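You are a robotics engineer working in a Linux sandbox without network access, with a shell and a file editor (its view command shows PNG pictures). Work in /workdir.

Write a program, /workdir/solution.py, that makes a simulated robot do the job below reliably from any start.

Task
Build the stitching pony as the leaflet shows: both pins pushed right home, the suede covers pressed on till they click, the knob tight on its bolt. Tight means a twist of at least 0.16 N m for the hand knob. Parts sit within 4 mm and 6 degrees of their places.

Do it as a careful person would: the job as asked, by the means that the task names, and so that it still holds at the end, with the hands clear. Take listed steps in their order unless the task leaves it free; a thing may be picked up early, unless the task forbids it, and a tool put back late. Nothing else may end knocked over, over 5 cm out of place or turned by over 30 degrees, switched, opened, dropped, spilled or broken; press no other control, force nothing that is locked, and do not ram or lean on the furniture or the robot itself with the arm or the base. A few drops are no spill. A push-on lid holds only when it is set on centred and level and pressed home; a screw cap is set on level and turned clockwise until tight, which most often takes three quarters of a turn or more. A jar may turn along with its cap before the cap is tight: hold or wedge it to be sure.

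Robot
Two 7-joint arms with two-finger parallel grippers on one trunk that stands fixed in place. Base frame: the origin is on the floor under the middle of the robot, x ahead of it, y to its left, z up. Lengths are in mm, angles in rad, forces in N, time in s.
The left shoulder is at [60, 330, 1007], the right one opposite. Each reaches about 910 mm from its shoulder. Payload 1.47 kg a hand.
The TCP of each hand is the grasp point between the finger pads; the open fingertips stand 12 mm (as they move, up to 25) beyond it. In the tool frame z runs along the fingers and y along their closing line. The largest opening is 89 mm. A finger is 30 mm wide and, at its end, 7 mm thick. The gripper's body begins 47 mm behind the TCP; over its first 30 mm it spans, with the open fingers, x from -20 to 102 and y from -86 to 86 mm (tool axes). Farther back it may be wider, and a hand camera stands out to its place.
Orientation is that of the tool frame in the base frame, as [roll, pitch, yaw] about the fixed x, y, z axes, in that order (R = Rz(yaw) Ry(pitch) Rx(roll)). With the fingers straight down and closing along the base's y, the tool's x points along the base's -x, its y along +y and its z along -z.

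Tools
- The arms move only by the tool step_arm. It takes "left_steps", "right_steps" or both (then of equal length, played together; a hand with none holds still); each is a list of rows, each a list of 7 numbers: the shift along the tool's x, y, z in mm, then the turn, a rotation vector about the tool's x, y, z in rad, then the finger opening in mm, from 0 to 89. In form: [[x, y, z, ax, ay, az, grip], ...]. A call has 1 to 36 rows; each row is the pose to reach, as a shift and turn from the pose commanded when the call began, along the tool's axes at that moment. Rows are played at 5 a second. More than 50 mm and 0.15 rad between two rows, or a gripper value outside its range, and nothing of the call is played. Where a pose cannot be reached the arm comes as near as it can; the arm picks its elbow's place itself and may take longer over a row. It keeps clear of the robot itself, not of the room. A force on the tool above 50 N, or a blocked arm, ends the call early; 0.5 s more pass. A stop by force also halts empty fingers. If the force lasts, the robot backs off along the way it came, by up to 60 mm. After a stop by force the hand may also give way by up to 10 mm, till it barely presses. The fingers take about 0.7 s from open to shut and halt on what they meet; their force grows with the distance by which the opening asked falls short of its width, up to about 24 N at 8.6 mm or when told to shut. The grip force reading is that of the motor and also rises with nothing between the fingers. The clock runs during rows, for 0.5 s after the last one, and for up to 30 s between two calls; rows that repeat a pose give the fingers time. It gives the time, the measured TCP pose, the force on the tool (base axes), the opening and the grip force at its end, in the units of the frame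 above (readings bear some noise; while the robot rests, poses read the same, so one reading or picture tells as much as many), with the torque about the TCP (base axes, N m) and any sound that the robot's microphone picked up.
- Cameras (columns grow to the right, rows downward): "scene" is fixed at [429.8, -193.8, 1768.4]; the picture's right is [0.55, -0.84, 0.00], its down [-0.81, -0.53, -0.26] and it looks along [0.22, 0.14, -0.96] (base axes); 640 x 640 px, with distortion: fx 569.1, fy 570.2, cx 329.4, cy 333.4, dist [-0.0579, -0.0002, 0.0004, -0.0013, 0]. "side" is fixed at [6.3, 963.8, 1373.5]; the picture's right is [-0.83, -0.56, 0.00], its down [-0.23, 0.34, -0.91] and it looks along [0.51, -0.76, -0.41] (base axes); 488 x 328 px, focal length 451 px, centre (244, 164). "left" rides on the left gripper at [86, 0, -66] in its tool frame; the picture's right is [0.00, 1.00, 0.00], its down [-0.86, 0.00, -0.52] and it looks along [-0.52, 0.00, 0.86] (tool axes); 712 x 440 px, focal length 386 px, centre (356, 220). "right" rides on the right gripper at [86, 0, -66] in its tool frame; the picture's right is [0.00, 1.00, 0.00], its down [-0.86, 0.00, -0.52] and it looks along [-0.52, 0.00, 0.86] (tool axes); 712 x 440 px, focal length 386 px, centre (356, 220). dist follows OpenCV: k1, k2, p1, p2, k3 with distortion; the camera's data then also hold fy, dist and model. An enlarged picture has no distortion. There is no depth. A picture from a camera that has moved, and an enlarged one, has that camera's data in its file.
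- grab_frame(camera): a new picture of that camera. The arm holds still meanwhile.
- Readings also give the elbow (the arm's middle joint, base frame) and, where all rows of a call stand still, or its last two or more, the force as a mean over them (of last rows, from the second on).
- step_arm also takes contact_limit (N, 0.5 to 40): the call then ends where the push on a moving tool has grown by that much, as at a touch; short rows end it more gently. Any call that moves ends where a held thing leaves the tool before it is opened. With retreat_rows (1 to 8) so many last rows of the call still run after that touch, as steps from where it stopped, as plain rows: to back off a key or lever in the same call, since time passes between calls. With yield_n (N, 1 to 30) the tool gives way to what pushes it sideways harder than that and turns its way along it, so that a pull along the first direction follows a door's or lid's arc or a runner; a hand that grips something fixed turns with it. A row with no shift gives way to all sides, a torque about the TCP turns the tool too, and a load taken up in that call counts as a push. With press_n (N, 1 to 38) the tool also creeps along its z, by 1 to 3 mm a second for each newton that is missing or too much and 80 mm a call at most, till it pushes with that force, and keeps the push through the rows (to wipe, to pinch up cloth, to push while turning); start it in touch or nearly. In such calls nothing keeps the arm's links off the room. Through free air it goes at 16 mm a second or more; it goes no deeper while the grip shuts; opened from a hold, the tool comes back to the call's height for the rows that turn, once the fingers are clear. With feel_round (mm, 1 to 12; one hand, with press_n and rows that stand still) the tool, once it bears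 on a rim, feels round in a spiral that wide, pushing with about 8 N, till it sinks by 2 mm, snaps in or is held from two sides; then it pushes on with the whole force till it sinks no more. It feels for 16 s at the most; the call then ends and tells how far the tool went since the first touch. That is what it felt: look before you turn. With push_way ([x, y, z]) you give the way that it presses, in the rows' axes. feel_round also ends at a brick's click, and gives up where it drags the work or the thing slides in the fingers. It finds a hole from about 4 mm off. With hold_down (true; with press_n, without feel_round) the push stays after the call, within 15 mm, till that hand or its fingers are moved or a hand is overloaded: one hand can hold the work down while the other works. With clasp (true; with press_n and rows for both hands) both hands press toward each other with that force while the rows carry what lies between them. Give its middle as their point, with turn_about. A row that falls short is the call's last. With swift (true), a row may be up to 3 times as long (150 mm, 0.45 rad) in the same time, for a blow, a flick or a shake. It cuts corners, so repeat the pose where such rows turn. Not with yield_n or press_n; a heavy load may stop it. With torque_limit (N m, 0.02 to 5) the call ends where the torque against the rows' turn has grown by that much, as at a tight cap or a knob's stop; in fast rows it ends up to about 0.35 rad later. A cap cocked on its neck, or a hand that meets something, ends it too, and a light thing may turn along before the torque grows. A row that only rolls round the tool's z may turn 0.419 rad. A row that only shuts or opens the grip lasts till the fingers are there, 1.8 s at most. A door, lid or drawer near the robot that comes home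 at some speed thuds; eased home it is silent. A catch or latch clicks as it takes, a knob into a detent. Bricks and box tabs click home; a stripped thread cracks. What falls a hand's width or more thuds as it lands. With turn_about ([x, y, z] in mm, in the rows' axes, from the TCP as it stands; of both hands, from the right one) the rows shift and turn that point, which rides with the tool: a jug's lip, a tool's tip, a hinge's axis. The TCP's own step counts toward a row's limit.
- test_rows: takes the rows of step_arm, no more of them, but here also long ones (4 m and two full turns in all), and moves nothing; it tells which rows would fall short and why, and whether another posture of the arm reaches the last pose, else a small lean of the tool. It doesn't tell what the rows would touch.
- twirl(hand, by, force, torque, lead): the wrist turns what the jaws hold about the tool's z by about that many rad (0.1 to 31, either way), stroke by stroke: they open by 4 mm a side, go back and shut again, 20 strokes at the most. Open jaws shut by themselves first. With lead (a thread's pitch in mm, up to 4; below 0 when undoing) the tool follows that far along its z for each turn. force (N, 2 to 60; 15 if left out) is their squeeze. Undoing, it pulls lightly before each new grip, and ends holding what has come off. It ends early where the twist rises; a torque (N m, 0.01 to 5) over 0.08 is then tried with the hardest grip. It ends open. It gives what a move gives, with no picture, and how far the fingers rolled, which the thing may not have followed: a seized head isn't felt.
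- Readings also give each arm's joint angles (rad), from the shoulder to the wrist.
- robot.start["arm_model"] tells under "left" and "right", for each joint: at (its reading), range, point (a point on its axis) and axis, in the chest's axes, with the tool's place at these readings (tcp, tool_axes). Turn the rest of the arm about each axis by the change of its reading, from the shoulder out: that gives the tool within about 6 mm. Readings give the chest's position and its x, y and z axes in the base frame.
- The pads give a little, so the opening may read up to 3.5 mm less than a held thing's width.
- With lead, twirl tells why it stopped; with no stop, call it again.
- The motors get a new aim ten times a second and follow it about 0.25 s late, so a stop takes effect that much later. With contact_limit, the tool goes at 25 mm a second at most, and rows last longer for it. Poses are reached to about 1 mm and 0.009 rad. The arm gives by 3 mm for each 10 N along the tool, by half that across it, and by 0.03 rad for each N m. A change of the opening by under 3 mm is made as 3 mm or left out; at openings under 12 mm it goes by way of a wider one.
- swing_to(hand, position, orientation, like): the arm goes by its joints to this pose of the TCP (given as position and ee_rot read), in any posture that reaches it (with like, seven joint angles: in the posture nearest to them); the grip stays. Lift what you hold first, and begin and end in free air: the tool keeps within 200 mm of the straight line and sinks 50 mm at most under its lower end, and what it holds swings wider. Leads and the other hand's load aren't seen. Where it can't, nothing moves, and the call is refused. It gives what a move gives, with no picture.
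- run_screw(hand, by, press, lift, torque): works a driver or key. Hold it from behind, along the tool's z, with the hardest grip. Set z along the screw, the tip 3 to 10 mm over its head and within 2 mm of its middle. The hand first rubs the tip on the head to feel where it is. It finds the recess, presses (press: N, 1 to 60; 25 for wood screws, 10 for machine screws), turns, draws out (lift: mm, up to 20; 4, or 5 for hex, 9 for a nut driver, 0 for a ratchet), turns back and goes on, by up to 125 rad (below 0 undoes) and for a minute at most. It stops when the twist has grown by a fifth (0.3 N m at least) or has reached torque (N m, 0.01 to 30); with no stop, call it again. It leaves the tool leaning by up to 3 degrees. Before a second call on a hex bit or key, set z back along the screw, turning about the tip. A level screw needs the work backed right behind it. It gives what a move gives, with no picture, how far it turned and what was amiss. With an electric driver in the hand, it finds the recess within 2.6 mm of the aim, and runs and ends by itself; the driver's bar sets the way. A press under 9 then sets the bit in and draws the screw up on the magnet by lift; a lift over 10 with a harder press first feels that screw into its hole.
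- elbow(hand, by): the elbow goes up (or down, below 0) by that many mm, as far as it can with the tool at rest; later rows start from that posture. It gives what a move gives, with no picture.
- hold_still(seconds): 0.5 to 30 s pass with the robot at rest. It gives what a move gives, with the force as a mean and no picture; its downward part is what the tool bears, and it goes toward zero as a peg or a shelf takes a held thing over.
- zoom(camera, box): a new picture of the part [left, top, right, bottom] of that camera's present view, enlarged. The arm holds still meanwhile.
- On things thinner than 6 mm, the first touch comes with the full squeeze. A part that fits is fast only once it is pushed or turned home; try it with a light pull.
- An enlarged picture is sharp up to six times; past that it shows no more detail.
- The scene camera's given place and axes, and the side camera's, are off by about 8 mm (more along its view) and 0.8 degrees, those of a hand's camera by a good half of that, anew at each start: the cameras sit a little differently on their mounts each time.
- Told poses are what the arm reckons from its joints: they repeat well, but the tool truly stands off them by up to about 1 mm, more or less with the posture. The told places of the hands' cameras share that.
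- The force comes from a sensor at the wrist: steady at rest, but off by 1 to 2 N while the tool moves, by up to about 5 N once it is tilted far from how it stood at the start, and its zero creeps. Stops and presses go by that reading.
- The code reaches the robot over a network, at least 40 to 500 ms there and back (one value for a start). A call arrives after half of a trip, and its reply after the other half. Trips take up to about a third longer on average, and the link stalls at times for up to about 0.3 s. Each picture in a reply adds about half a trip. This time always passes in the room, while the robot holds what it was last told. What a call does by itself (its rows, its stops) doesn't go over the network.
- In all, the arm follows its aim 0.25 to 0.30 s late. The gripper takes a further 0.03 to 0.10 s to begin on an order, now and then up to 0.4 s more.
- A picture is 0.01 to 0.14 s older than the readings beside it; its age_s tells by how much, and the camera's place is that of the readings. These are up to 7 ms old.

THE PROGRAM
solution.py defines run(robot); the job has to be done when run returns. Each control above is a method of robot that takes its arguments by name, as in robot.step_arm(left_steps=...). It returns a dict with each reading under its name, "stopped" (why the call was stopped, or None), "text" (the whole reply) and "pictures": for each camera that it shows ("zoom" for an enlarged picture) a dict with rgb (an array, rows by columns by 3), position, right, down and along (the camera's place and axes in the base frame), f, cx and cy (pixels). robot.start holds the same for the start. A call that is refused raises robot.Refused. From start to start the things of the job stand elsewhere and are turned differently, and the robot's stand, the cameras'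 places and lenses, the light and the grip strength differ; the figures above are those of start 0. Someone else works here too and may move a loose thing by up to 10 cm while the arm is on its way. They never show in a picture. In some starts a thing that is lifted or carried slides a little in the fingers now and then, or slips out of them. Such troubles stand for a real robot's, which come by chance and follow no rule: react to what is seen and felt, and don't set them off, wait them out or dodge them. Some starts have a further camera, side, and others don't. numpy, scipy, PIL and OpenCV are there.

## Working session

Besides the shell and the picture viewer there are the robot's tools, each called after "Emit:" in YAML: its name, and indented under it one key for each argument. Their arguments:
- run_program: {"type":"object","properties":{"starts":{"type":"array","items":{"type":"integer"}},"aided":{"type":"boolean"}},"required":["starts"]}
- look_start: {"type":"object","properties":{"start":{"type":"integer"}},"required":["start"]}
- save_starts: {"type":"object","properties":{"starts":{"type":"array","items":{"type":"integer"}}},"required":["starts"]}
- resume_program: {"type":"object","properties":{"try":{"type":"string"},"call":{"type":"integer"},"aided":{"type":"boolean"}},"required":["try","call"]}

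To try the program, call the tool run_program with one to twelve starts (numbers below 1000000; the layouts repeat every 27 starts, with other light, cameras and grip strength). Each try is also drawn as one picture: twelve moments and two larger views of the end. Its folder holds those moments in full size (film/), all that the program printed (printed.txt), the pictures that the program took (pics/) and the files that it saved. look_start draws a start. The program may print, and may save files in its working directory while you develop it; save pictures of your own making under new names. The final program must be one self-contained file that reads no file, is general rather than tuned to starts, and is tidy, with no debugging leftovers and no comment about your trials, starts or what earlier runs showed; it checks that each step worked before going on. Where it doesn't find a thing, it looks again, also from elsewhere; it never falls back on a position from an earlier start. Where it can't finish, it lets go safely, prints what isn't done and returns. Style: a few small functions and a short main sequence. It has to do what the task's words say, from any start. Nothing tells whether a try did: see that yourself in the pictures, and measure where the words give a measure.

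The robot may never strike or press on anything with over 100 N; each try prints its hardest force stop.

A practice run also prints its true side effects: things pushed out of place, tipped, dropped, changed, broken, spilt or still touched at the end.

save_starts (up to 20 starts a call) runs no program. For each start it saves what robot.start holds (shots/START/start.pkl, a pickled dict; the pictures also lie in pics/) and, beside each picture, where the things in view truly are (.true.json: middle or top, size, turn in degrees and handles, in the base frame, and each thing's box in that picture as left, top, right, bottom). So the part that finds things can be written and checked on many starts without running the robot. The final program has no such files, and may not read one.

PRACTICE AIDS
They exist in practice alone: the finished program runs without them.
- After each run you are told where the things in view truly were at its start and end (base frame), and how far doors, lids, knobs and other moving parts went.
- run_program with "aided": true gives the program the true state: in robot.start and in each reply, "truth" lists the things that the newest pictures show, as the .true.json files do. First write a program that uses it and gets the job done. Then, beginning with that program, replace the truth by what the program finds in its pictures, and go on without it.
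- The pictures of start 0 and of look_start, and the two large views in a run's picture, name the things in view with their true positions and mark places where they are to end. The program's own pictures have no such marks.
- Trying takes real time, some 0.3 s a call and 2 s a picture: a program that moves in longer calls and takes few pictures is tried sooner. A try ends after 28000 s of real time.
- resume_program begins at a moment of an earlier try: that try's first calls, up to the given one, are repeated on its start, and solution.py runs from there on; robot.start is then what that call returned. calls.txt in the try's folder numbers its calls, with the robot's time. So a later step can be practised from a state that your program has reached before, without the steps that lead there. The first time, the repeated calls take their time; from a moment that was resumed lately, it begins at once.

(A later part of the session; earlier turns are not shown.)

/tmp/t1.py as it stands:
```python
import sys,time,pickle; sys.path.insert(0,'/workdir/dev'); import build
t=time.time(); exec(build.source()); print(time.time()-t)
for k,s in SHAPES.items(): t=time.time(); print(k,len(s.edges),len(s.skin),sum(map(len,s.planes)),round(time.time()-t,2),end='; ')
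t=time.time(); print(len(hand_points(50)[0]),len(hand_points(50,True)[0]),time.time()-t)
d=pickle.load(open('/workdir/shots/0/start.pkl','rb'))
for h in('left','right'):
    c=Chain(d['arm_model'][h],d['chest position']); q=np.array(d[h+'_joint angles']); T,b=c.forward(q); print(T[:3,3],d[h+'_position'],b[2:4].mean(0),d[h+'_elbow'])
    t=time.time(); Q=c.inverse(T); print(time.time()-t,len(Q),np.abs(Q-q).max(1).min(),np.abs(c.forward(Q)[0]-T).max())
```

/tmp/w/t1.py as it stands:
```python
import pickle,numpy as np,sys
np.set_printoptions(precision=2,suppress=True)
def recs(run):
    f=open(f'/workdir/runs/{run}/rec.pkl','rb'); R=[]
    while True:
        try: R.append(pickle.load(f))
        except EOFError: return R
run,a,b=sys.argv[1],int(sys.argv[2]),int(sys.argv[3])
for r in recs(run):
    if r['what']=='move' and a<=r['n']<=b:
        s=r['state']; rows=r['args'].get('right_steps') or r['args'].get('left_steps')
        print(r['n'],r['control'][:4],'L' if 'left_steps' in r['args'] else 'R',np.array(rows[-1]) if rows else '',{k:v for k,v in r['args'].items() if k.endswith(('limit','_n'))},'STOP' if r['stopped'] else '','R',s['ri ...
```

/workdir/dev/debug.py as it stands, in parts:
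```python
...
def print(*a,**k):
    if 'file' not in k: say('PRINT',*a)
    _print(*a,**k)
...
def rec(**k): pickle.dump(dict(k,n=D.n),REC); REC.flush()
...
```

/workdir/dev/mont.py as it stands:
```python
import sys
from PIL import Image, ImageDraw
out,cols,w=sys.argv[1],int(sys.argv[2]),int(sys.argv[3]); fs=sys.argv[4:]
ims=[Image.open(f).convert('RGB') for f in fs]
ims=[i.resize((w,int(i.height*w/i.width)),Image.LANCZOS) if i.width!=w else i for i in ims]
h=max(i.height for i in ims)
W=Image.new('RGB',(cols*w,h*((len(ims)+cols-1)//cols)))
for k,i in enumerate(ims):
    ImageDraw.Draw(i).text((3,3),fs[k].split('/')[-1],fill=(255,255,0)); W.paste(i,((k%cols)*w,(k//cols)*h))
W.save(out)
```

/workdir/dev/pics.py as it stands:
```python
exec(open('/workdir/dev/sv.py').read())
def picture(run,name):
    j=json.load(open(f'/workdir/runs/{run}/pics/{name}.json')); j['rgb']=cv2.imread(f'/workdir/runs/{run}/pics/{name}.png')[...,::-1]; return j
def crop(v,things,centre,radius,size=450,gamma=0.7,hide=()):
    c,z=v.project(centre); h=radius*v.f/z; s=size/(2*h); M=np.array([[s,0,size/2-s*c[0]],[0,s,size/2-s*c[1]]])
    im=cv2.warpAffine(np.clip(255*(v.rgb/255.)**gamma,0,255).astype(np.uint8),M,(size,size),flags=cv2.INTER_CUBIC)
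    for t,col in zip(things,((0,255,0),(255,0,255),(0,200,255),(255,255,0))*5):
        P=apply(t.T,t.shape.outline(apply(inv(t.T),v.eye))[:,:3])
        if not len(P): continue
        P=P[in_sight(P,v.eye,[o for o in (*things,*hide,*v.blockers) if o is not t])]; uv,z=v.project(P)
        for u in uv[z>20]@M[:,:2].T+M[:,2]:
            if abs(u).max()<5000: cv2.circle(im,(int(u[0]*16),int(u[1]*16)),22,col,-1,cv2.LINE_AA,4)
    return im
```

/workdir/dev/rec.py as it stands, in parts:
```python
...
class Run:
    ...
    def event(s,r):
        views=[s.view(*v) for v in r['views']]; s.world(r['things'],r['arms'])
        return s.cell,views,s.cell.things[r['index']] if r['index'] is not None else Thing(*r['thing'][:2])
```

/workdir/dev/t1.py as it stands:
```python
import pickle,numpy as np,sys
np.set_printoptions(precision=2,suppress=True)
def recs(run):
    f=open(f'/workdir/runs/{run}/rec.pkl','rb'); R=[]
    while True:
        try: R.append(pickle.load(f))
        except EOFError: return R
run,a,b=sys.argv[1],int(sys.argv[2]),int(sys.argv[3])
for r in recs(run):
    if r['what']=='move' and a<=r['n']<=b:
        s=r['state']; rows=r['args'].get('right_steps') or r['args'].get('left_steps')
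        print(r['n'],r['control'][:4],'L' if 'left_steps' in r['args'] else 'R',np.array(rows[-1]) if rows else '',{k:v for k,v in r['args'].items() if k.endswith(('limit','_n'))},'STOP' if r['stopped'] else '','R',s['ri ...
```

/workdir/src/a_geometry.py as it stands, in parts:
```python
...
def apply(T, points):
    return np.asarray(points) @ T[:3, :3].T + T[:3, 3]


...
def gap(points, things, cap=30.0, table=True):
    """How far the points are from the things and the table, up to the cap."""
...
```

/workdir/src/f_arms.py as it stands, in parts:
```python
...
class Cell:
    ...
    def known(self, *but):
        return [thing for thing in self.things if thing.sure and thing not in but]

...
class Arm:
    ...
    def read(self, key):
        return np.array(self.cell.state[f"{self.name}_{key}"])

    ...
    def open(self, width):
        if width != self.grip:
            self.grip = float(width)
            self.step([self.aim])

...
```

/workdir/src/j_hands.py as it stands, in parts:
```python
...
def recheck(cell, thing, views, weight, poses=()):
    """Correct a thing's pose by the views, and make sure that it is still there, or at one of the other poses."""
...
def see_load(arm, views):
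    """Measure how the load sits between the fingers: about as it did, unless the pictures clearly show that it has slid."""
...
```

```bash
cd /workdir && cat > dev/ctx.sh <<'E'
#!/bin/bash
# ctx.sh RUN PATTERN BEFORE AFTER [nth]
n=$(grep -n "PRINT.*$2" /workdir/runs/$1/log.txt | sed -n "${5:-1}p" | cut -d: -f1)
sed -n "$((n-$3>0?n-$3:1)),$((n+$4))p" /workdir/runs/$1/log.txt | grep -v "CONTACT" | sed 's/ c[0-9]*\]/]/; s/ views//; s/  */ /g' | cut -c1-170
E
chmod +x dev/ctx.sh; dev/ctx.sh 036_start1 "jaw doesn" 75 40
```

```text
[158 266s] push 6 short 26.8 side [-0.2 -0. -0. ] F [0. 0.3 0.3] w 50.0 stopped
[162 267s] recheck base d[-0.4 -0. 0.3] r[-0. -0.1 -0. ] share 0.86/831 3 true[0.2 0.5 0.9]
[162 267s] load jaw tool d [-3.2 -0.1 -1.9] r [ 0.1 0.3 -0.1] share 0.77/423 3 true[ 0.1 0.7 -0.2]
[164 270s] push 6 short 30.3 side [0.1 0.1 0. ] F [0.1 0.3 0. ] w 50.0 stopped
[168 272s] recheck base d[-0.1 -0. -0.1] r[-0. -0. -0.] share 0.87/844 3 true[0.1 0.5 0.8]
[168 272s] load jaw tool d [-0. -0. -0.] r [0. 0. 0.] share 0.77/422 3 true[0.1 0.6 0. ]
[170 280s] push 6 short -0.9 side [-0.2 -0.3 -0. ] F [-0.4 0.1 0.6] w 50.0 stopped
[173 280s] recheck base d[-0.3 -0.3 -1.4] r[0.1 0.1 0.3] share 0.89/891 3 true[-1.2 0.2 -0.6]
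[173 280s] load jaw tool d [ 0.5 0.6 -0.3] r [ 0.2 0.2 -0.3] share 0.81/380 3 true[-0.6 0.8 -0.3]
[178 284s] recheck base d[ 0.1 -0.3 -0. ] r[-0. -0. 0.2] share 0.90/993 3 true[-1.1 -0.1 -0.7]
[178 284s] recheck jaw d[ 0.9 -0.9 -0.1] r[ 0.3 0.3 -0. ] share 0.85/534 3 true[-0.8 0.9 -0.4]
[178 284s] rest jaw short 0.2 fast False
[178 284s] INSTALL jaw
[178 284s] LOCATE jaw
[186 298s] find jaw [720.4 354. 845.3] up [-0.01, 0.0, 1.0] 0.83 2 true[0.4 1. 1.3]
[186 298s] grip jaw left price 2.5 w 50 z [0.0, -0.49, -0.87] -> [0.01, -0.5, -0.87] local [ -3.2 0. 120.6]
[190 304s] recheck jaw d[ 0.4 -0.9 0.1] r[-0.2 0.2 -0.1] share 0.83/168 1 true[0.8 0.1 1.4]
[193 309s] width 50.0 F [-0.1 -0.4 -0.2]
[195 311s] load jaw tool d [-0. -0. 0.2] r [ 0.2 -0.2 -0.1] share 0.90/125 1 true[ 0.6 -0.1 0.1]
[195 311s] PUT jaw
[201 318s] recheck base d[1.7 1.6 0.9] r[0. 0. 0.] share 0.88/766 2 true[0.6 1.5 0.2]
[201 318s] load jaw tool d [ 1.4 -0.2 -1.4] r [ 0.4 -0.5 0.1] share 0.79/269 2 true[0.3 2. 1.3]
[203 324s] push 6 short 32.4 side [ 0.1 -0.2 0. ] F [-0.1 -1.1 -0.3] w 50.0 stopped
[206 325s] recheck base d[ 0.1 -0.1 0.1] r[-0. -0. -0.1] share 0.87/729 2 true[0.7 1.4 0.3]
[206 325s] load jaw tool d [-0.5 -0. 0.7] r [0.5 0.2 1. ] share 0.81/280 2 true[0.6 0.3 0.9]
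[208 329s] push 6 short 33.0 side [-0.2 0.3 -0. ] F [ 0.3 -0.5 0. ] w 50.0 stopped
[211 330s] recheck base d[-0.1 0.3 -0.1] r[0. 0. 0.] share 0.87/735 2 true[0.7 1.7 0.2]
[211 330s] load jaw tool d [ 0.1 -0. -0.1] r [ 0. -0.1 0. ] share 0.79/283 2 true[0.7 1.3 0.6]
[213 334s] push 6 short 33.3 side [-0. 0.2 -0. ] F [-0.2 -0.5 0.4] w 50.0 stopped
[216 335s] recheck base d[ 0.3 -0.5 0.1] r[-0. 0. -0.] share 0.88/736 2 true[0.9 1.2 0.4]
[216 335s] load jaw tool d [-0. 0. 0.] r [-0. 0. -0.] share 0.80/280 2 true[1.2 1. 0.4]
[218 339s] push 6 short 33.2 side [0.2 0.3 0. ] F [ 0.1 -0.5 0.5] w 50.0 stopped
[221 340s] recheck base d[-0. 0.2 -0. ] r[-0. 0. 0.] share 0.87/750 2 true[0.9 1.5 0.3]
[221 340s] load jaw tool d [-0.1 -0. -0. ] r [0. 0.1 0. ] share 0.79/287 2 true[0.7 1. 0.7]
[223 344s] push 6 short 31.9 side [-0.2 -0.4 0. ] F [-0.1 -0.7 -0.2] w 50.0 stopped
[226 345s] recheck base d[ 0.1 -0.2 -0.1] r[-0. 0. -0.] share 0.86/730 2 true[1. 1.3 0.2]
[226 345s] load jaw tool d [ 0.1 0. -0. ] r [ 0. -0.1 0. ] share 0.81/276 2 true[1. 1. 0.6]
[228 349s] push 6 short 33.2 side [ 0.1 0.4 -0. ] F [-0.1 -0.4 0. ] w 50.0 stopped
[231 350s] recheck base d[-0.2 0.2 0. ] r[0. 0. 0.] share 0.87/729 2 true[0.8 1.5 0.3]
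[231 350s] load jaw tool d [-0.1 0. 0.1] r [-0. 0.1 0. ] share 0.80/281 2 true[1.1 1. 0.6]
[233 354s] push 6 short 31.3 side [-0.5 -1.2 0. ] F [-0.4 -1.4 0. ] w 50.0 stopped
[236 355s] recheck base d[ 0.1 0.1 -0. ] r[-0. 0. 0.] share 0.87/726 2 true[0.9 1.6 0.2]
[236 355s] load jaw tool d [ 0.1 -0. -0.1] r [-0. -0.2 0. ] share 0.80/278 2 true[1.1 1.2 1.2]
[238 359s] push 6 short 33.1 side [-0.4 0.3 -0. ] F [ 0.1 -0.7 0.3] w 50.0 stopped
[241 360s] recheck base d[ 0.1 -0.2 0.1] r[0. 0. 0.] share 0.86/739 2 true[1. 1.4 0.3]
[241 360s] load jaw tool d [-0.1 0. 0.1] r [-0. 0.2 0. ] share 0.81/281 2 true[1.1 1.4 0.7]
[243 364s] push 6 short 33.2 side [-0.4 -0.5 0. ] F [ 0.2 -0.8 -0.1] w 50.0 stopped
[246 365s] recheck base d[-0.2 0.2 -0.2] r[0. 0. 0.] share 0.87/731 2 true[0.8 1.6 0.1]
[246 365s] load jaw tool d [-0.3 -0.1 0.6] r [0.8 0.4 1.3] share 0.79/288 2 true[0.7 0.5 0.2]
[248 369s] push 6 short 33.0 side [ 0.5 0.1 -0. ] F [ 0. -0.7 -0.2] w 50.0 stopped
[251 370s] recheck base d[-0.1 -0. 0. ] r[-0. 0. -0.] share 0.88/728 2 true[0.7 1.6 0.1]
[251 370s] load jaw tool d [ 0. -0. -0.1] r [0. 0.1 0. ] share 0.80/280 2 true[0.8 0.3 0.5]
[253 374s] push 6 short 33.2 side [-0.1 -0.1 0. ] F [-0.2 -0.7 0.2] w 50.0 stopped
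[256 375s] recheck base d[-0.1 -0.2 0.1] r[-0. 0. -0.] share 0.87/748 2 true[0.6 1.4 0.3]
[256 375s] load jaw tool d [-0.1 0. 0. ] r [-0. -0.1 0. ] share 0.77/285 2 true[0.4 0.1 0.5]
[258 379s] push 6 short 32.9 side [-0.4 0.1 0. ] F [-0.1 -0.4 0. ] w 50.0 stopped
[261 380s] recheck base d[ 0.2 0.2 -0.1] r[0. 0. 0.1] share 0.87/719 2 true[0.8 1.5 0.2]
[261 380s] load jaw tool d [ 0.1 0. -0. ] r [-0. 0.2 0. ] share 0.79/279 2 true[1.3 0.1 0.4]
[263 384s] push 6 short 32.9 side [-0.2 -0.7 0. ] F [ 0. -1.1 -0.1] w 50.0 stopped
[265 387s] PRINT Starting this step afresh: the jaw doesn't go in
[265 387s] CLEAR_HANDS
[269 397s] SET_DOWN
[269 397s] PUT jaw STAGE [720.8 270.9 749.4] up[0. 0. 1.]
[277 407s] recheck jaw board d[-0.2 0.9 -0. ] r[0. 0.1 0.2] share 0.81/516 3 true[0.5 1.5 0.9]
[277 407s] load jaw tool d [-0. 0.3 -0.3] r [-0.6 0.1 -1.4] share 0.72/491 3 true[0.9 0.1 1.3]
[279 411s] push 6 short 29.1 side [ 0.4 0.7 -0. ] F [-0.2 -0.6 0.1] w 50.0 stopped
[283 412s] recheck jaw board d[ 0. 0. -0.] r[0. 0. 0.] share 0.81/511 3 true[0.5 1.5 0.8]
[283 412s] load jaw tool d [ 0. 0. -0.2] r [-0. -0.1 0. ] share 0.73/515 3 true[0.4 0.6 0.5]
[285 417s] push 6 short 29.0 side [-0.2 0.1 0. ] F [-0.1 -0.8 0. ] w 50.0 stopped
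[289 418s] recheck jaw board d[ 0.2 -0.6 0.3] r[ 0.1 -0. -0.2] share 0.80/514 3 true[0.7 0.9 1.1]
[289 418s] load jaw tool d [-0.5 0. 0.5] r [-0.1 0.2 -0. ] share 0.74/520 3 true[1. 0.5 0.6]
[291 423s] push 6 short 27.5 side [ 0.3 -0.1 -0. ] F [ 0.4 -0.6 0.2] w 50.0 stopped
[295 424s] recheck jaw board d[-0.2 0.6 -0.3] r[0. 0.1 0.2] share 0.81/509 3 true[0.6 1.6 0.8]
[295 424s] load jaw tool d [ 0.4 -0. -0.4] r [ 0.1 -0.1 -0. ] share 0.72/510 3 true[1.3 0.9 0.8]
[297 428s] push 6 short 29.2 side [0. 0.3 0. ] F [-0.2 -0.6 0.2] w 50.0 stopped
[301 429s] recheck jaw board d[ 0.2 0. -0.1] r[0. 0. 0.1] share 0.81/515 3 true[0.8 1.6 0.7]
[301 429s] load jaw tool d [ 0.1 -0. -0.1] r [-0. -0. 0.] share 0.72/516 3 true[0.9 1.1 0.9]
[303 434s] push 6 short 28.5 side [-0.1 0.2 0. ] F [ 0.2 -0.8 -0.1] w 50.0 stopped
[307 435s] recheck jaw board d[-0. 0.1 -0.1] r[0. 0. 0.] share 0.80/513 3 true[0.7 1.7 0.6]
[307 435s] load jaw tool d [-0. -0. 0.] r [ 0. 0. -0.] share 0.69/521 3 true[1.2 0.7 1.2]
[309 439s] push 6 short 29.4 side [ 0.5 0.1 -0. ] F [ 0.1 -0.5 -0.1] w 50.0 stopped
[313 440s] recheck jaw board d[-0.1 -0. 0. ] r[ 0. 0. -0.1] share 0.82/517 3 true[0.6 1.6 0.6]
[313 440s] load jaw tool d [ 0.1 -0. -0.1] r [ 0. 0. -0.] share 0.71/512 3 true[0.9 0.3 0.6]
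[315 445s] push 6 short 28.7 side [0.3 0.7 0. ] F [ 0.4 -0.9 -0.1] w 50.0 stopped
[319 446s] recheck jaw board d[0.1 0.1 0. ] r[0. 0. 0.] share 0.81/508 3 true[0.8 1.7 0.6]
[319 446s] load jaw tool d [-0.1 0. 0. ] r [-0.1 -0.1 0. ] share 0.71/505 3 true[0.7 0.5 0.8]
[321 450s] push 6 short 29.8 side [-0.4 -0.1 0. ] F [-0.1 -0.6 -0.4] w 50.0 stopped
[325 451s] recheck jaw board d[-0.1 -0.3 0.2] r[-0. 0. -0.] share 0.81/515 3 true[0.7 1.5 0.8]
[325 451s] load jaw tool d [-0.1 0. 0.1] r [-0. 0.1 -0. ] share 0.73/514 3 true[0.7 1. 0.6]
[327 456s] push 6 short 29.7 side [ 0.3 0.1 -0. ] F [ 0. -0.6 -0.4] w 50.0 stopped
[331 457s] recheck jaw board d[-0.1 -0. 0.2] r[-0. 0. -0.1] share 0.81/513 3 true[0.6 1.4 1. ]
```

```bash
cd /workdir && ls runs/036_start1/d0[12]* | sed -n '14,50p' | tr '\n' ' '; python3 dev/mont.py /tmp/m.jpg 1 2000 runs/036_start1/d0206_load_jaw.jpg runs/036_start1/d0283_load_jaw.jpg; dev/ctx.sh 036_start1 "jaw doesn" 0 135 | tail -45 | grep -v "recheck"
```

```text
runs/036_start1/d0178_re_jaw.jpg runs/036_start1/d0186_find_jaw.jpg runs/036_start1/d0190_re_jaw.jpg runs/036_start1/d0195_load_jaw.jpg runs/036_start1/d0201_load_jaw.jpg runs/036_start1/d0206_load_jaw.jpg runs/036_start1/d0211_load_jaw.jpg runs/036_start1/d0216_load_jaw.jpg runs/036_start1/d0221_load_jaw.jpg runs/036_start1/d0226_load_jaw.jpg runs/036_start1/d0231_load_jaw.jpg runs/036_start1/d0236_load_jaw.jpg runs/036_start1/d0241_load_jaw.jpg runs/036_start1/d0246_load_jaw.jpg runs/036_start1/d0251_load_jaw.jpg runs/036_start1/d0256_load_jaw.jpg runs/036_start1/d0261_load_jaw.jpg runs/036_start1/d0277_load_jaw.jpg runs/036_start1/d0277_re_jaw_board.jpg runs/036_start1/d0283_load_jaw.jpg runs/036_start1/d0283_re_jaw_board.jpg runs/036_start1/d0289_load_jaw.jpg runs/036_start1/d0289_re_jaw_board.jpg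 runs/036_start1/d0295_load_jaw.jpg runs/036_start1/d0295_re_jaw_board.jpg [431 597s] width 76.0 F [-1.5 -0.3 -0.1]
[434 597s] load pin tool d [-0.1 0. -0.4] r [ 0. -0.4 -0. ] share 0.89/190 3 true[-0.6 0.5 1.7]
[437 612s] push 6 short -1.6 side [0.5 0. 0.8] F [0.2 0.4 2.7] w 17.6 stopped
[440 612s] load pin tool d [0. 0. 0.4] r [ 0. 0.2 -0. ] share 0.74/67 3 true[1.5 0.3 0.7]
[447 622s] rest pin short -0.2 fast False
[447 622s] INSTALL pin
[447 622s] LOCATE pin
[456 638s] find pin [ 540.4 -332.1 764.9] up [0.92, -0.39, -0.0] 0.79 2 true[ 0.4 0.9 -0.1]
[456 638s] grip pin right price 4.8 w 18 z [-0.05, 0.26, -0.96] -> [0.48, 0.27, -0.84] local [ 16.1 -5.9 -28. ]
[462 648s] width 18.1 F [-0.3 0. 0.3]
[464 651s] load pin tool d [-0.1 0.2 -0.3] r [-0.1 -0.3 -0.2] share 0.70/109 1 true[ 0.3 1. -0.4]
[464 651s] PUT pin
[474 665s] load pin tool d [ 0.3 0. -0.6] r [0.1 0.1 0.3] share 0.85/363 3 true[0.1 0.3 1.1]
[474 665s] STEADY base
[474 665s] grip base left price 4.7 w 75.5 z [0.01, -0.71, -0.71] -> [0.01, -0.71, -0.71] local [-35.4 -0. 51.4]
[482 681s] width 76.0 F [-0.7 -1. -0.1]
[485 681s] load pin tool d [1.3 0.5 1. ] r [-0. 1.8 -0.4] share 0.85/234 3 true[ 0.3 -0.7 -0.3]
[488 696s] push 6 short -1.3 side [ 0.2 0. -0.2] F [-0.8 -4.4 0.3] w 17.6 FREE
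[491 696s] load pin tool d [-0.2 0. -0.3] r [-0. -0.2 -0. ] share 0.65/48 3 true[ 0.1 -0.2 1. ]
[498 704s] rest pin short 0.1 fast False
[498 704s] checkpoint 498
[498 704s] INSTALL cover
[498 704s] LOCATE cover
[509 723s] find cover [556.7 177.9 756.3] up [1.0, -0.0, -0.02] 0.88 2 true[ 0.7 -0.1 0.3]
[509 723s] grip cover left price 5.9 w 54.5 z [-0.02, 0.0, -1.0] -> [0.02, -1.0, 0.0] local [17.9 -0. 22. ]
[515 734s] width 52.8 F [-0.2 -1. 0.2]
[517 736s] load cover tool d [-3.3 0. 1.1] r [-0. -0.9 -0. ] share 0.89/137 1 true[-2.6 -0.1 -1.4]
[517 736s] PUT cover
[525 747s] load cover tool d [ 2.1 0.1 -2.4] r [ 0. 0.7 -0.1] share 0.87/308 3 true[ 1.1 1.1 -0.5]
[527 755s] push 10 short -0.4 side [ 0.6 -1. 0. ] F [-1.5 0.2 8.5] w 54.7 FREE
```

View /tmp/m.jpg

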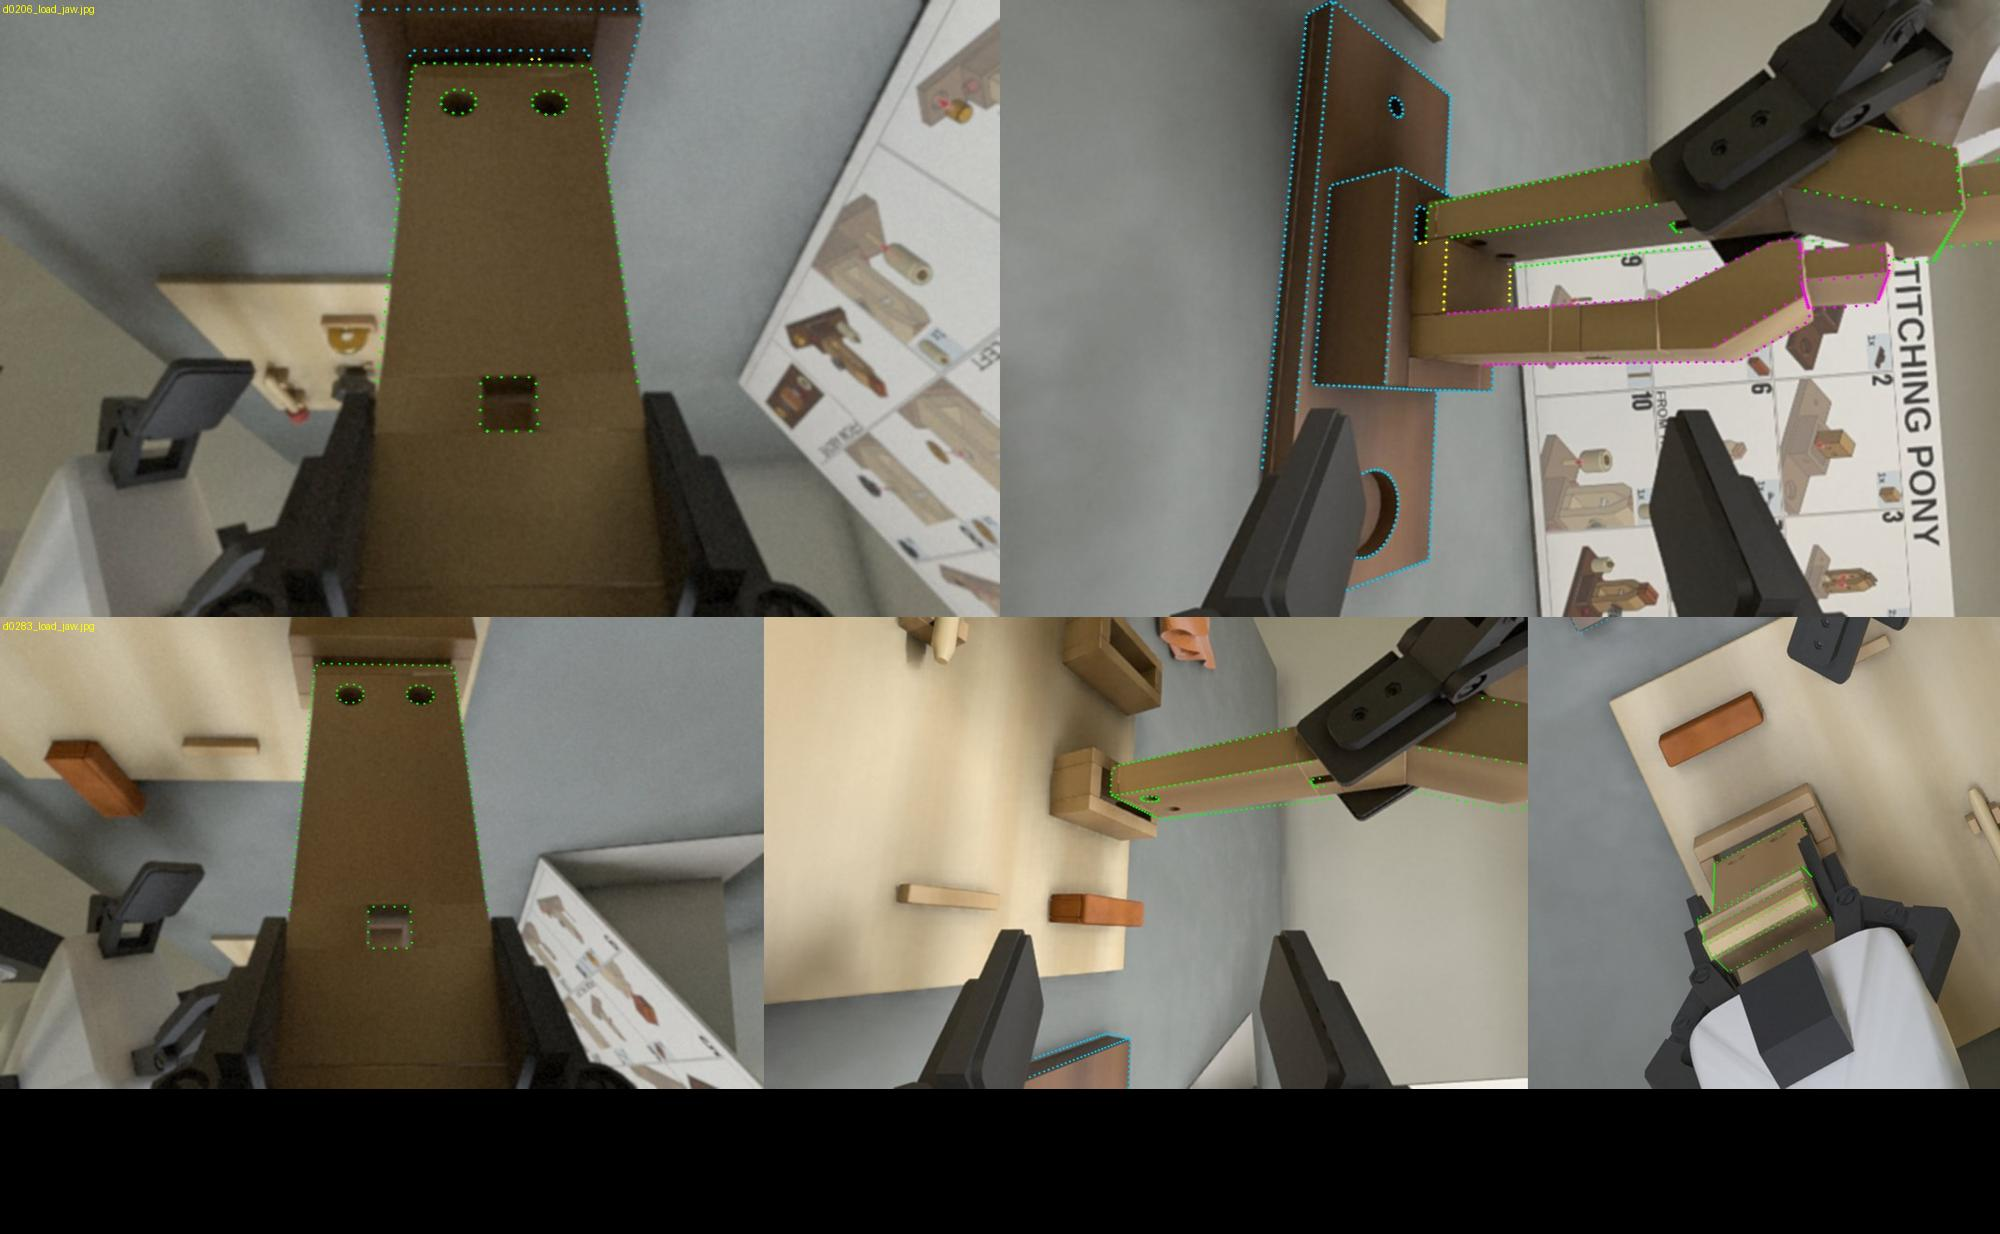

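```bash
cd /workdir && cat > dev/zoomev.py <<'E'
exec(open('/workdir/dev/rec.py').read())
import sys
# zoomev.py RUN radius x,y,z(local point) n1 n2 ... : crops of 'load'/'recheck' events (after refit)
R=Run(sys.argv[1]); rad_=float(sys.argv[2]); pt=np.array(eval(sys.argv[3]),float); rows=[]
for n in map(int,sys.argv[4:]):
    r=[r for r in R.recs if r['what'] in ('load','recheck','find') and r['n']==n][-1]
    cell,views,t=R.event(r)
    if r['what']=='load': arm=getattr(cell,r['arm']); see_load(arm,views)
    if r['what']=='recheck':
        try: recheck(cell,t,views,r['weight'],*r['poses'])
        except Trouble as e: print(e)
    c=apply(t.T,pt); near=[t]+[x for x in cell.known(t) if x.kind not in ('wall','leaflet') and gap(c,[x],60,False)<40]
    ims=[]
    for v in views: ims+=[crop(v,[],c,rad_,330),crop(v,near,c,rad_,330)]
    rows.append(np.pad(np.hstack(ims),((0,0),(0,1980-330*len(ims)),(0,0))))
cv2.imwrite('/tmp/m.jpg',np.vstack(rows)[...,::-1])
E
sed -i 's/cv2.circle(im,(int(u\[0\]\*16),int(u\[1\]\*16)),22,/cv2.circle(im,(int(u[0]*16),int(u[1]*16)),18,/' dev/pics.py; export OMP_NUM_THREADS=1 OPENBLAS_NUM_THREADS=1; python3 dev/zoomev.py 036_start1 40 0,0,0 206 236 283 307
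```

```text
(no output)
```

View /tmp/m.jpg

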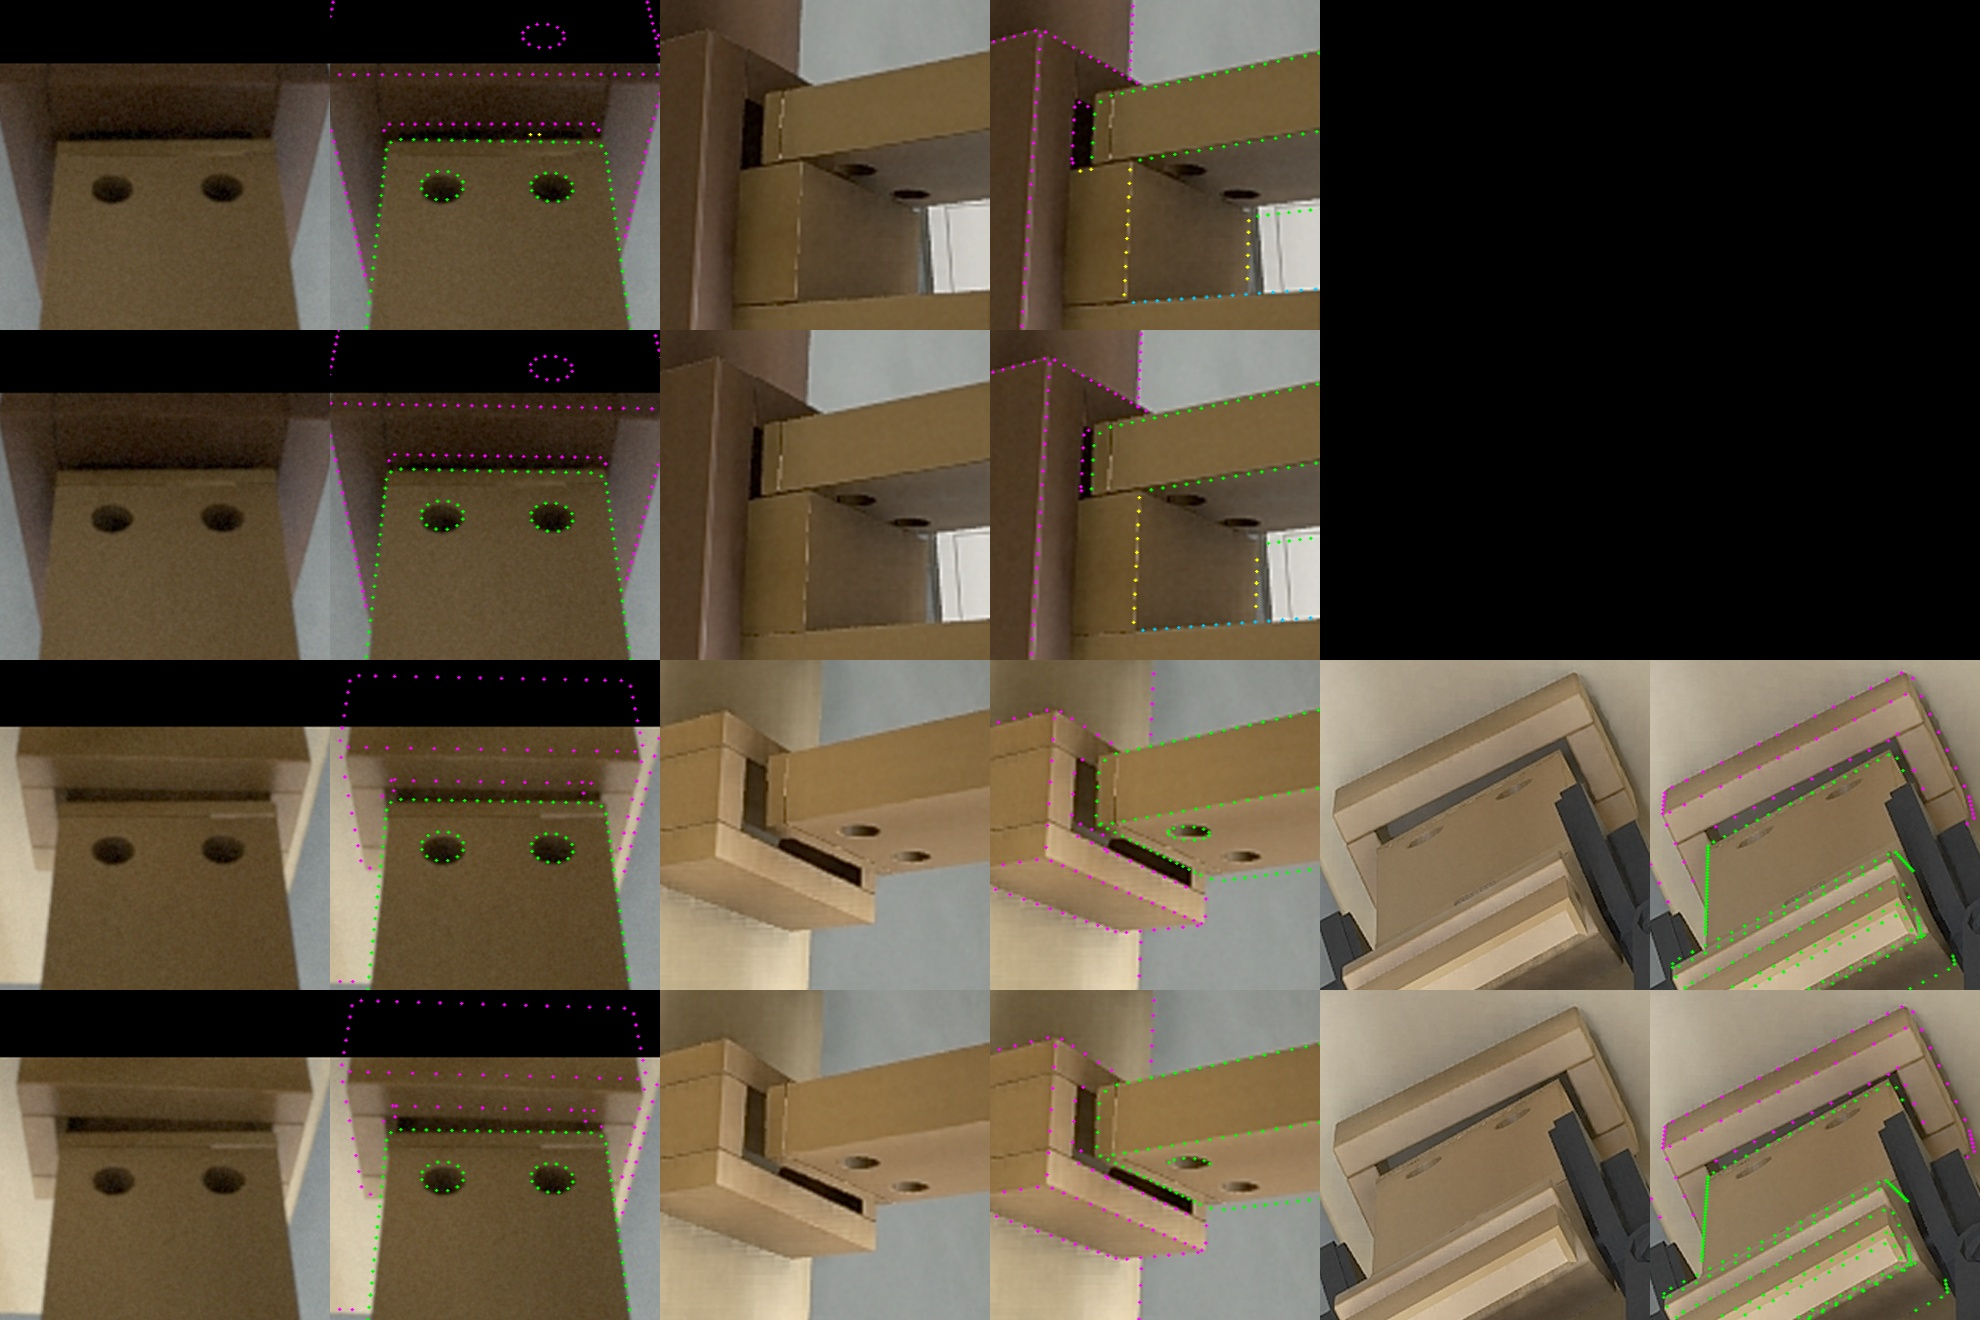

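```bash
cd /workdir && dev/ctx.sh 036_start1 "jaw doesn" 0 90 | tail -38 | grep -v "recheck jaw board"; python3 dev/t1.py 036_start1 276 345 | grep -v "{} " | cut -c1-170
```

```text
[343 468s] load jaw tool d [ 0.5 -0. -0.5] r [ 0.1 -0.1 -0.1] share 0.71/518 3 true[0.9 0.3 0.6]
[345 472s] push 6 short 27.8 side [0.3 1. 0. ] F [-0.3 -0.6 0.2] w 50.0 stopped
[349 473s] load jaw tool d [ 0.2 -0. -0.3] r [ 0.1 -0. -0. ] share 0.71/512 3 true[1. 0.5 1.3]
[351 477s] push 6 short 30.0 side [-0.5 0.2 0. ] F [-0.1 -0.8 0.1] w 50.0 stopped
[361 494s] LOCATE base
[366 500s] find base [721.8 -0.2 849.3] up [0.0, -0.0, 1.0] 0.85 2 true[ 0.8 0.8 80.3]
[366 500s] INSTALL jaw
[366 500s] LOCATE jaw
[371 507s] find jaw [721.3 247.4 862.4] up [-0.19, -0.01, 0.98] 0.82 2 true[0.3 0.4 1.4]
[371 507s] grip jaw left price 2.3 w 50 z [-0.01, -0.56, -0.83] -> [0.01, -0.71, -0.71] local [-4.5 0. 94.5]
[374 511s] recheck jaw d[ 0.4 -0.7 -1.1] r[-0.7 0.1 -0.1] share 0.86/169 1 true[ 0.7 -0.2 0.3]
[377 517s] width 50.0 F [ 0. -1. -0.5]
[379 519s] load jaw tool d [-0.5 0. -0.4] r [-0. -0.3 0.1] share 0.88/109 1 true[ 1.3 -0.1 0.3]
[379 519s] PUT jaw
[386 526s] recheck base d[-0.1 0.7 -0.6] r[ 0.1 -0. 0. ] share 0.85/1127 3 true[0.7 1.3 0.6]
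[386 526s] load jaw tool d [ 0.4 0.1 -0.8] r [ 0.3 0.6 -0.1] share 0.74/462 3 true[1. 0.9 1.1]
[389 537s] push 6 short 0.7 side [-0.1 -0.2 0. ] F [-0.2 -0.7 0.3] w 50.0 stopped
[392 537s] recheck base d[ 0.5 -1.3 0.5] r[-0. -0. -0.] share 0.84/1153 3 true[ 1.2 -0. 1.1]
[392 537s] load jaw tool d [-0.5 0.1 0.3] r [ 0.1 0.2 -0.1] share 0.75/358 3 true[0.8 0.7 1.2]
[397 542s] recheck base d[ 0.1 0.3 -0.2] r[0.1 0.1 0. ] share 0.88/1237 3 true[1.2 0.3 0.9]
[397 542s] recheck jaw d[ 0.3 -0.2 -0.4] r[ 0.3 -0.2 0.2] share 0.86/513 3 true[1.1 0.4 0.8]
[397 542s] rest jaw short -0.2 fast False
[397 542s] checkpoint 397
[397 542s] INSTALL pin
[397 542s] LOCATE pin
[406 560s] find pin [609.4 338.1 766.7] up [1.0, 0.08, 0.01] 0.76 2 true[0.4 0.1 1.7]
[406 560s] grip pin left price 5.6 w 18 z [-0.08, -0.01, -1.0] -> [0.76, 0.02, -0.64] local [ 15.8 0. -23. ]
[409 567s] recheck pin d[ 0.9 -0.3 0.1] r[0.2 0. 0.4] share 0.70/139 1 true[ 1.4 -0.3 1.9]
[412 571s] width 17.6 F [-0.2 -1. -0.1]
[414 574s] load pin tool d [-1. 0.4 5.5] r [ 0.1 8.2 -0.3] share 0.81/83 1 true[ 0.8 -0.9 -4.3]
[414 574s] PUT pin
[423 584s] recheck base d[-1. -0. 0.4] r[0. 0.1 0. ] share 0.89/1792 3 true[0.2 0.3 1.3]
[423 584s] load pin tool d [ 1. -0.3 -5.9] r [-0.1 -7.3 0.4] share 0.87/335 3 true[-0.3 0.7 1.4]
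[423 584s] STEADY base
[423 584s] grip base right price 4.8 w 75.5 z [-0.02, 0.71, -0.71] -> [-0.02, 0.71, -0.71] local [35.4 0. 51.4]
[428 592s] recheck base d[-1.3 -0.2 -1.8] r[ 0.1 -0.2 -0.2] share 0.94/324 1 true[-1.1 0.1 -0.5]
[431 597s] width 76.0 F [-1.5 -0.3 -0.1]
279 step L [18.84 -0.51 32.65  0.    0.   -0.    0.  ] {'contact_limit': 6} STOP R [622.1, 171.9, 853.8] [-0.3, 0.4, 0.2] L [720.6, 275.3, 898.9] [-0.2, -0.6, 0.1]
285 step L [19.41 -0.4  33.46 -0.    0.   -0.    0.  ] {'contact_limit': 6} STOP R [622.1, 171.9, 853.8] [-0.3, 0.3, 0.2] L [721.3, 274.6, 898.6] [-0.1, -0.8, 0.0]
291 step L [19.43 -0.32 33.53 -0.   -0.    0.    0.  ] {'contact_limit': 6} STOP R [622.1, 171.9, 853.8] [-0.3, 0.3, 0.1] L [719.6, 273.3, 897.6] [0.4, -0.6, 0.2]
297 step L [18.79 -0.53 32.36  0.    0.    0.    0.  ] {'contact_limit': 6} STOP R [622.1, 171.9, 853.8] [-0.4, 0.4, 0.1] L [720.8, 276.0, 898.8] [-0.2, -0.6, 0.2]
303 step L [19.46 -0.2  33.43 -0.   -0.    0.    0.  ] {'contact_limit': 6} STOP R [622.1, 171.9, 853.8] [-0.4, 0.3, 0.2] L [721.0, 273.4, 897.9] [0.2, -0.8, -0.1]
309 step L [19.04 -0.54 33.1  -0.   -0.   -0.    0.  ] {'contact_limit': 6} STOP R [622.1, 171.9, 853.8] [-0.4, 0.4, 0.2] L [720.2, 275.5, 898.6] [0.1, -0.5, -0.1]
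315 step L [19.55 -0.56 33.46  0.    0.    0.    0.  ] {'contact_limit': 6} STOP R [622.1, 171.9, 853.8] [-0.3, 0.4, 0.2] L [718.7, 274.0, 897.9] [0.4, -0.9, -0.1]
321 step L [19.29 -0.28 33.23 -0.    0.   -0.    0.  ] {'contact_limit': 6} STOP R [622.1, 171.9, 853.7] [-0.5, 0.5, 0.2] L [722.9, 274.4, 899.0] [-0.1, -0.6, -0.4]
327 step L [19.33 -0.39 33.55 -0.   -0.    0.    0.  ] {'contact_limit': 6} STOP R [622.1, 171.9, 853.7] [-0.4, 0.3, 0.2] L [718.8, 275.6, 899.0] [0.0, -0.6, -0.4]
333 step L [19.55 -0.69 33.46  0.    0.   -0.    0.  ] {'contact_limit': 6} STOP R [622.1, 171.9, 853.7] [-0.5, 0.3, 0.1] L [722.7, 272.8, 898.7] [0.2, -0.7, 0.1]
339 step L [19.58 -0.29 33.49  0.   -0.    0.    0.  ] {'contact_limit': 6} STOP R [622.1, 171.9, 853.8] [-0.4, 0.3, 0.1] L [719.8, 275.9, 899.2] [-0.1, -0.7, 0.2]
345 step L [19.37 -0.46 33.46 -0.   -0.   -0.    0.  ] {'contact_limit': 6} STOP R [622.1, 171.9, 853.7] [-0.4, 0.3, 0.1] L [720.4, 272.9, 897.5] [-0.3, -0.6, 0.2]
```

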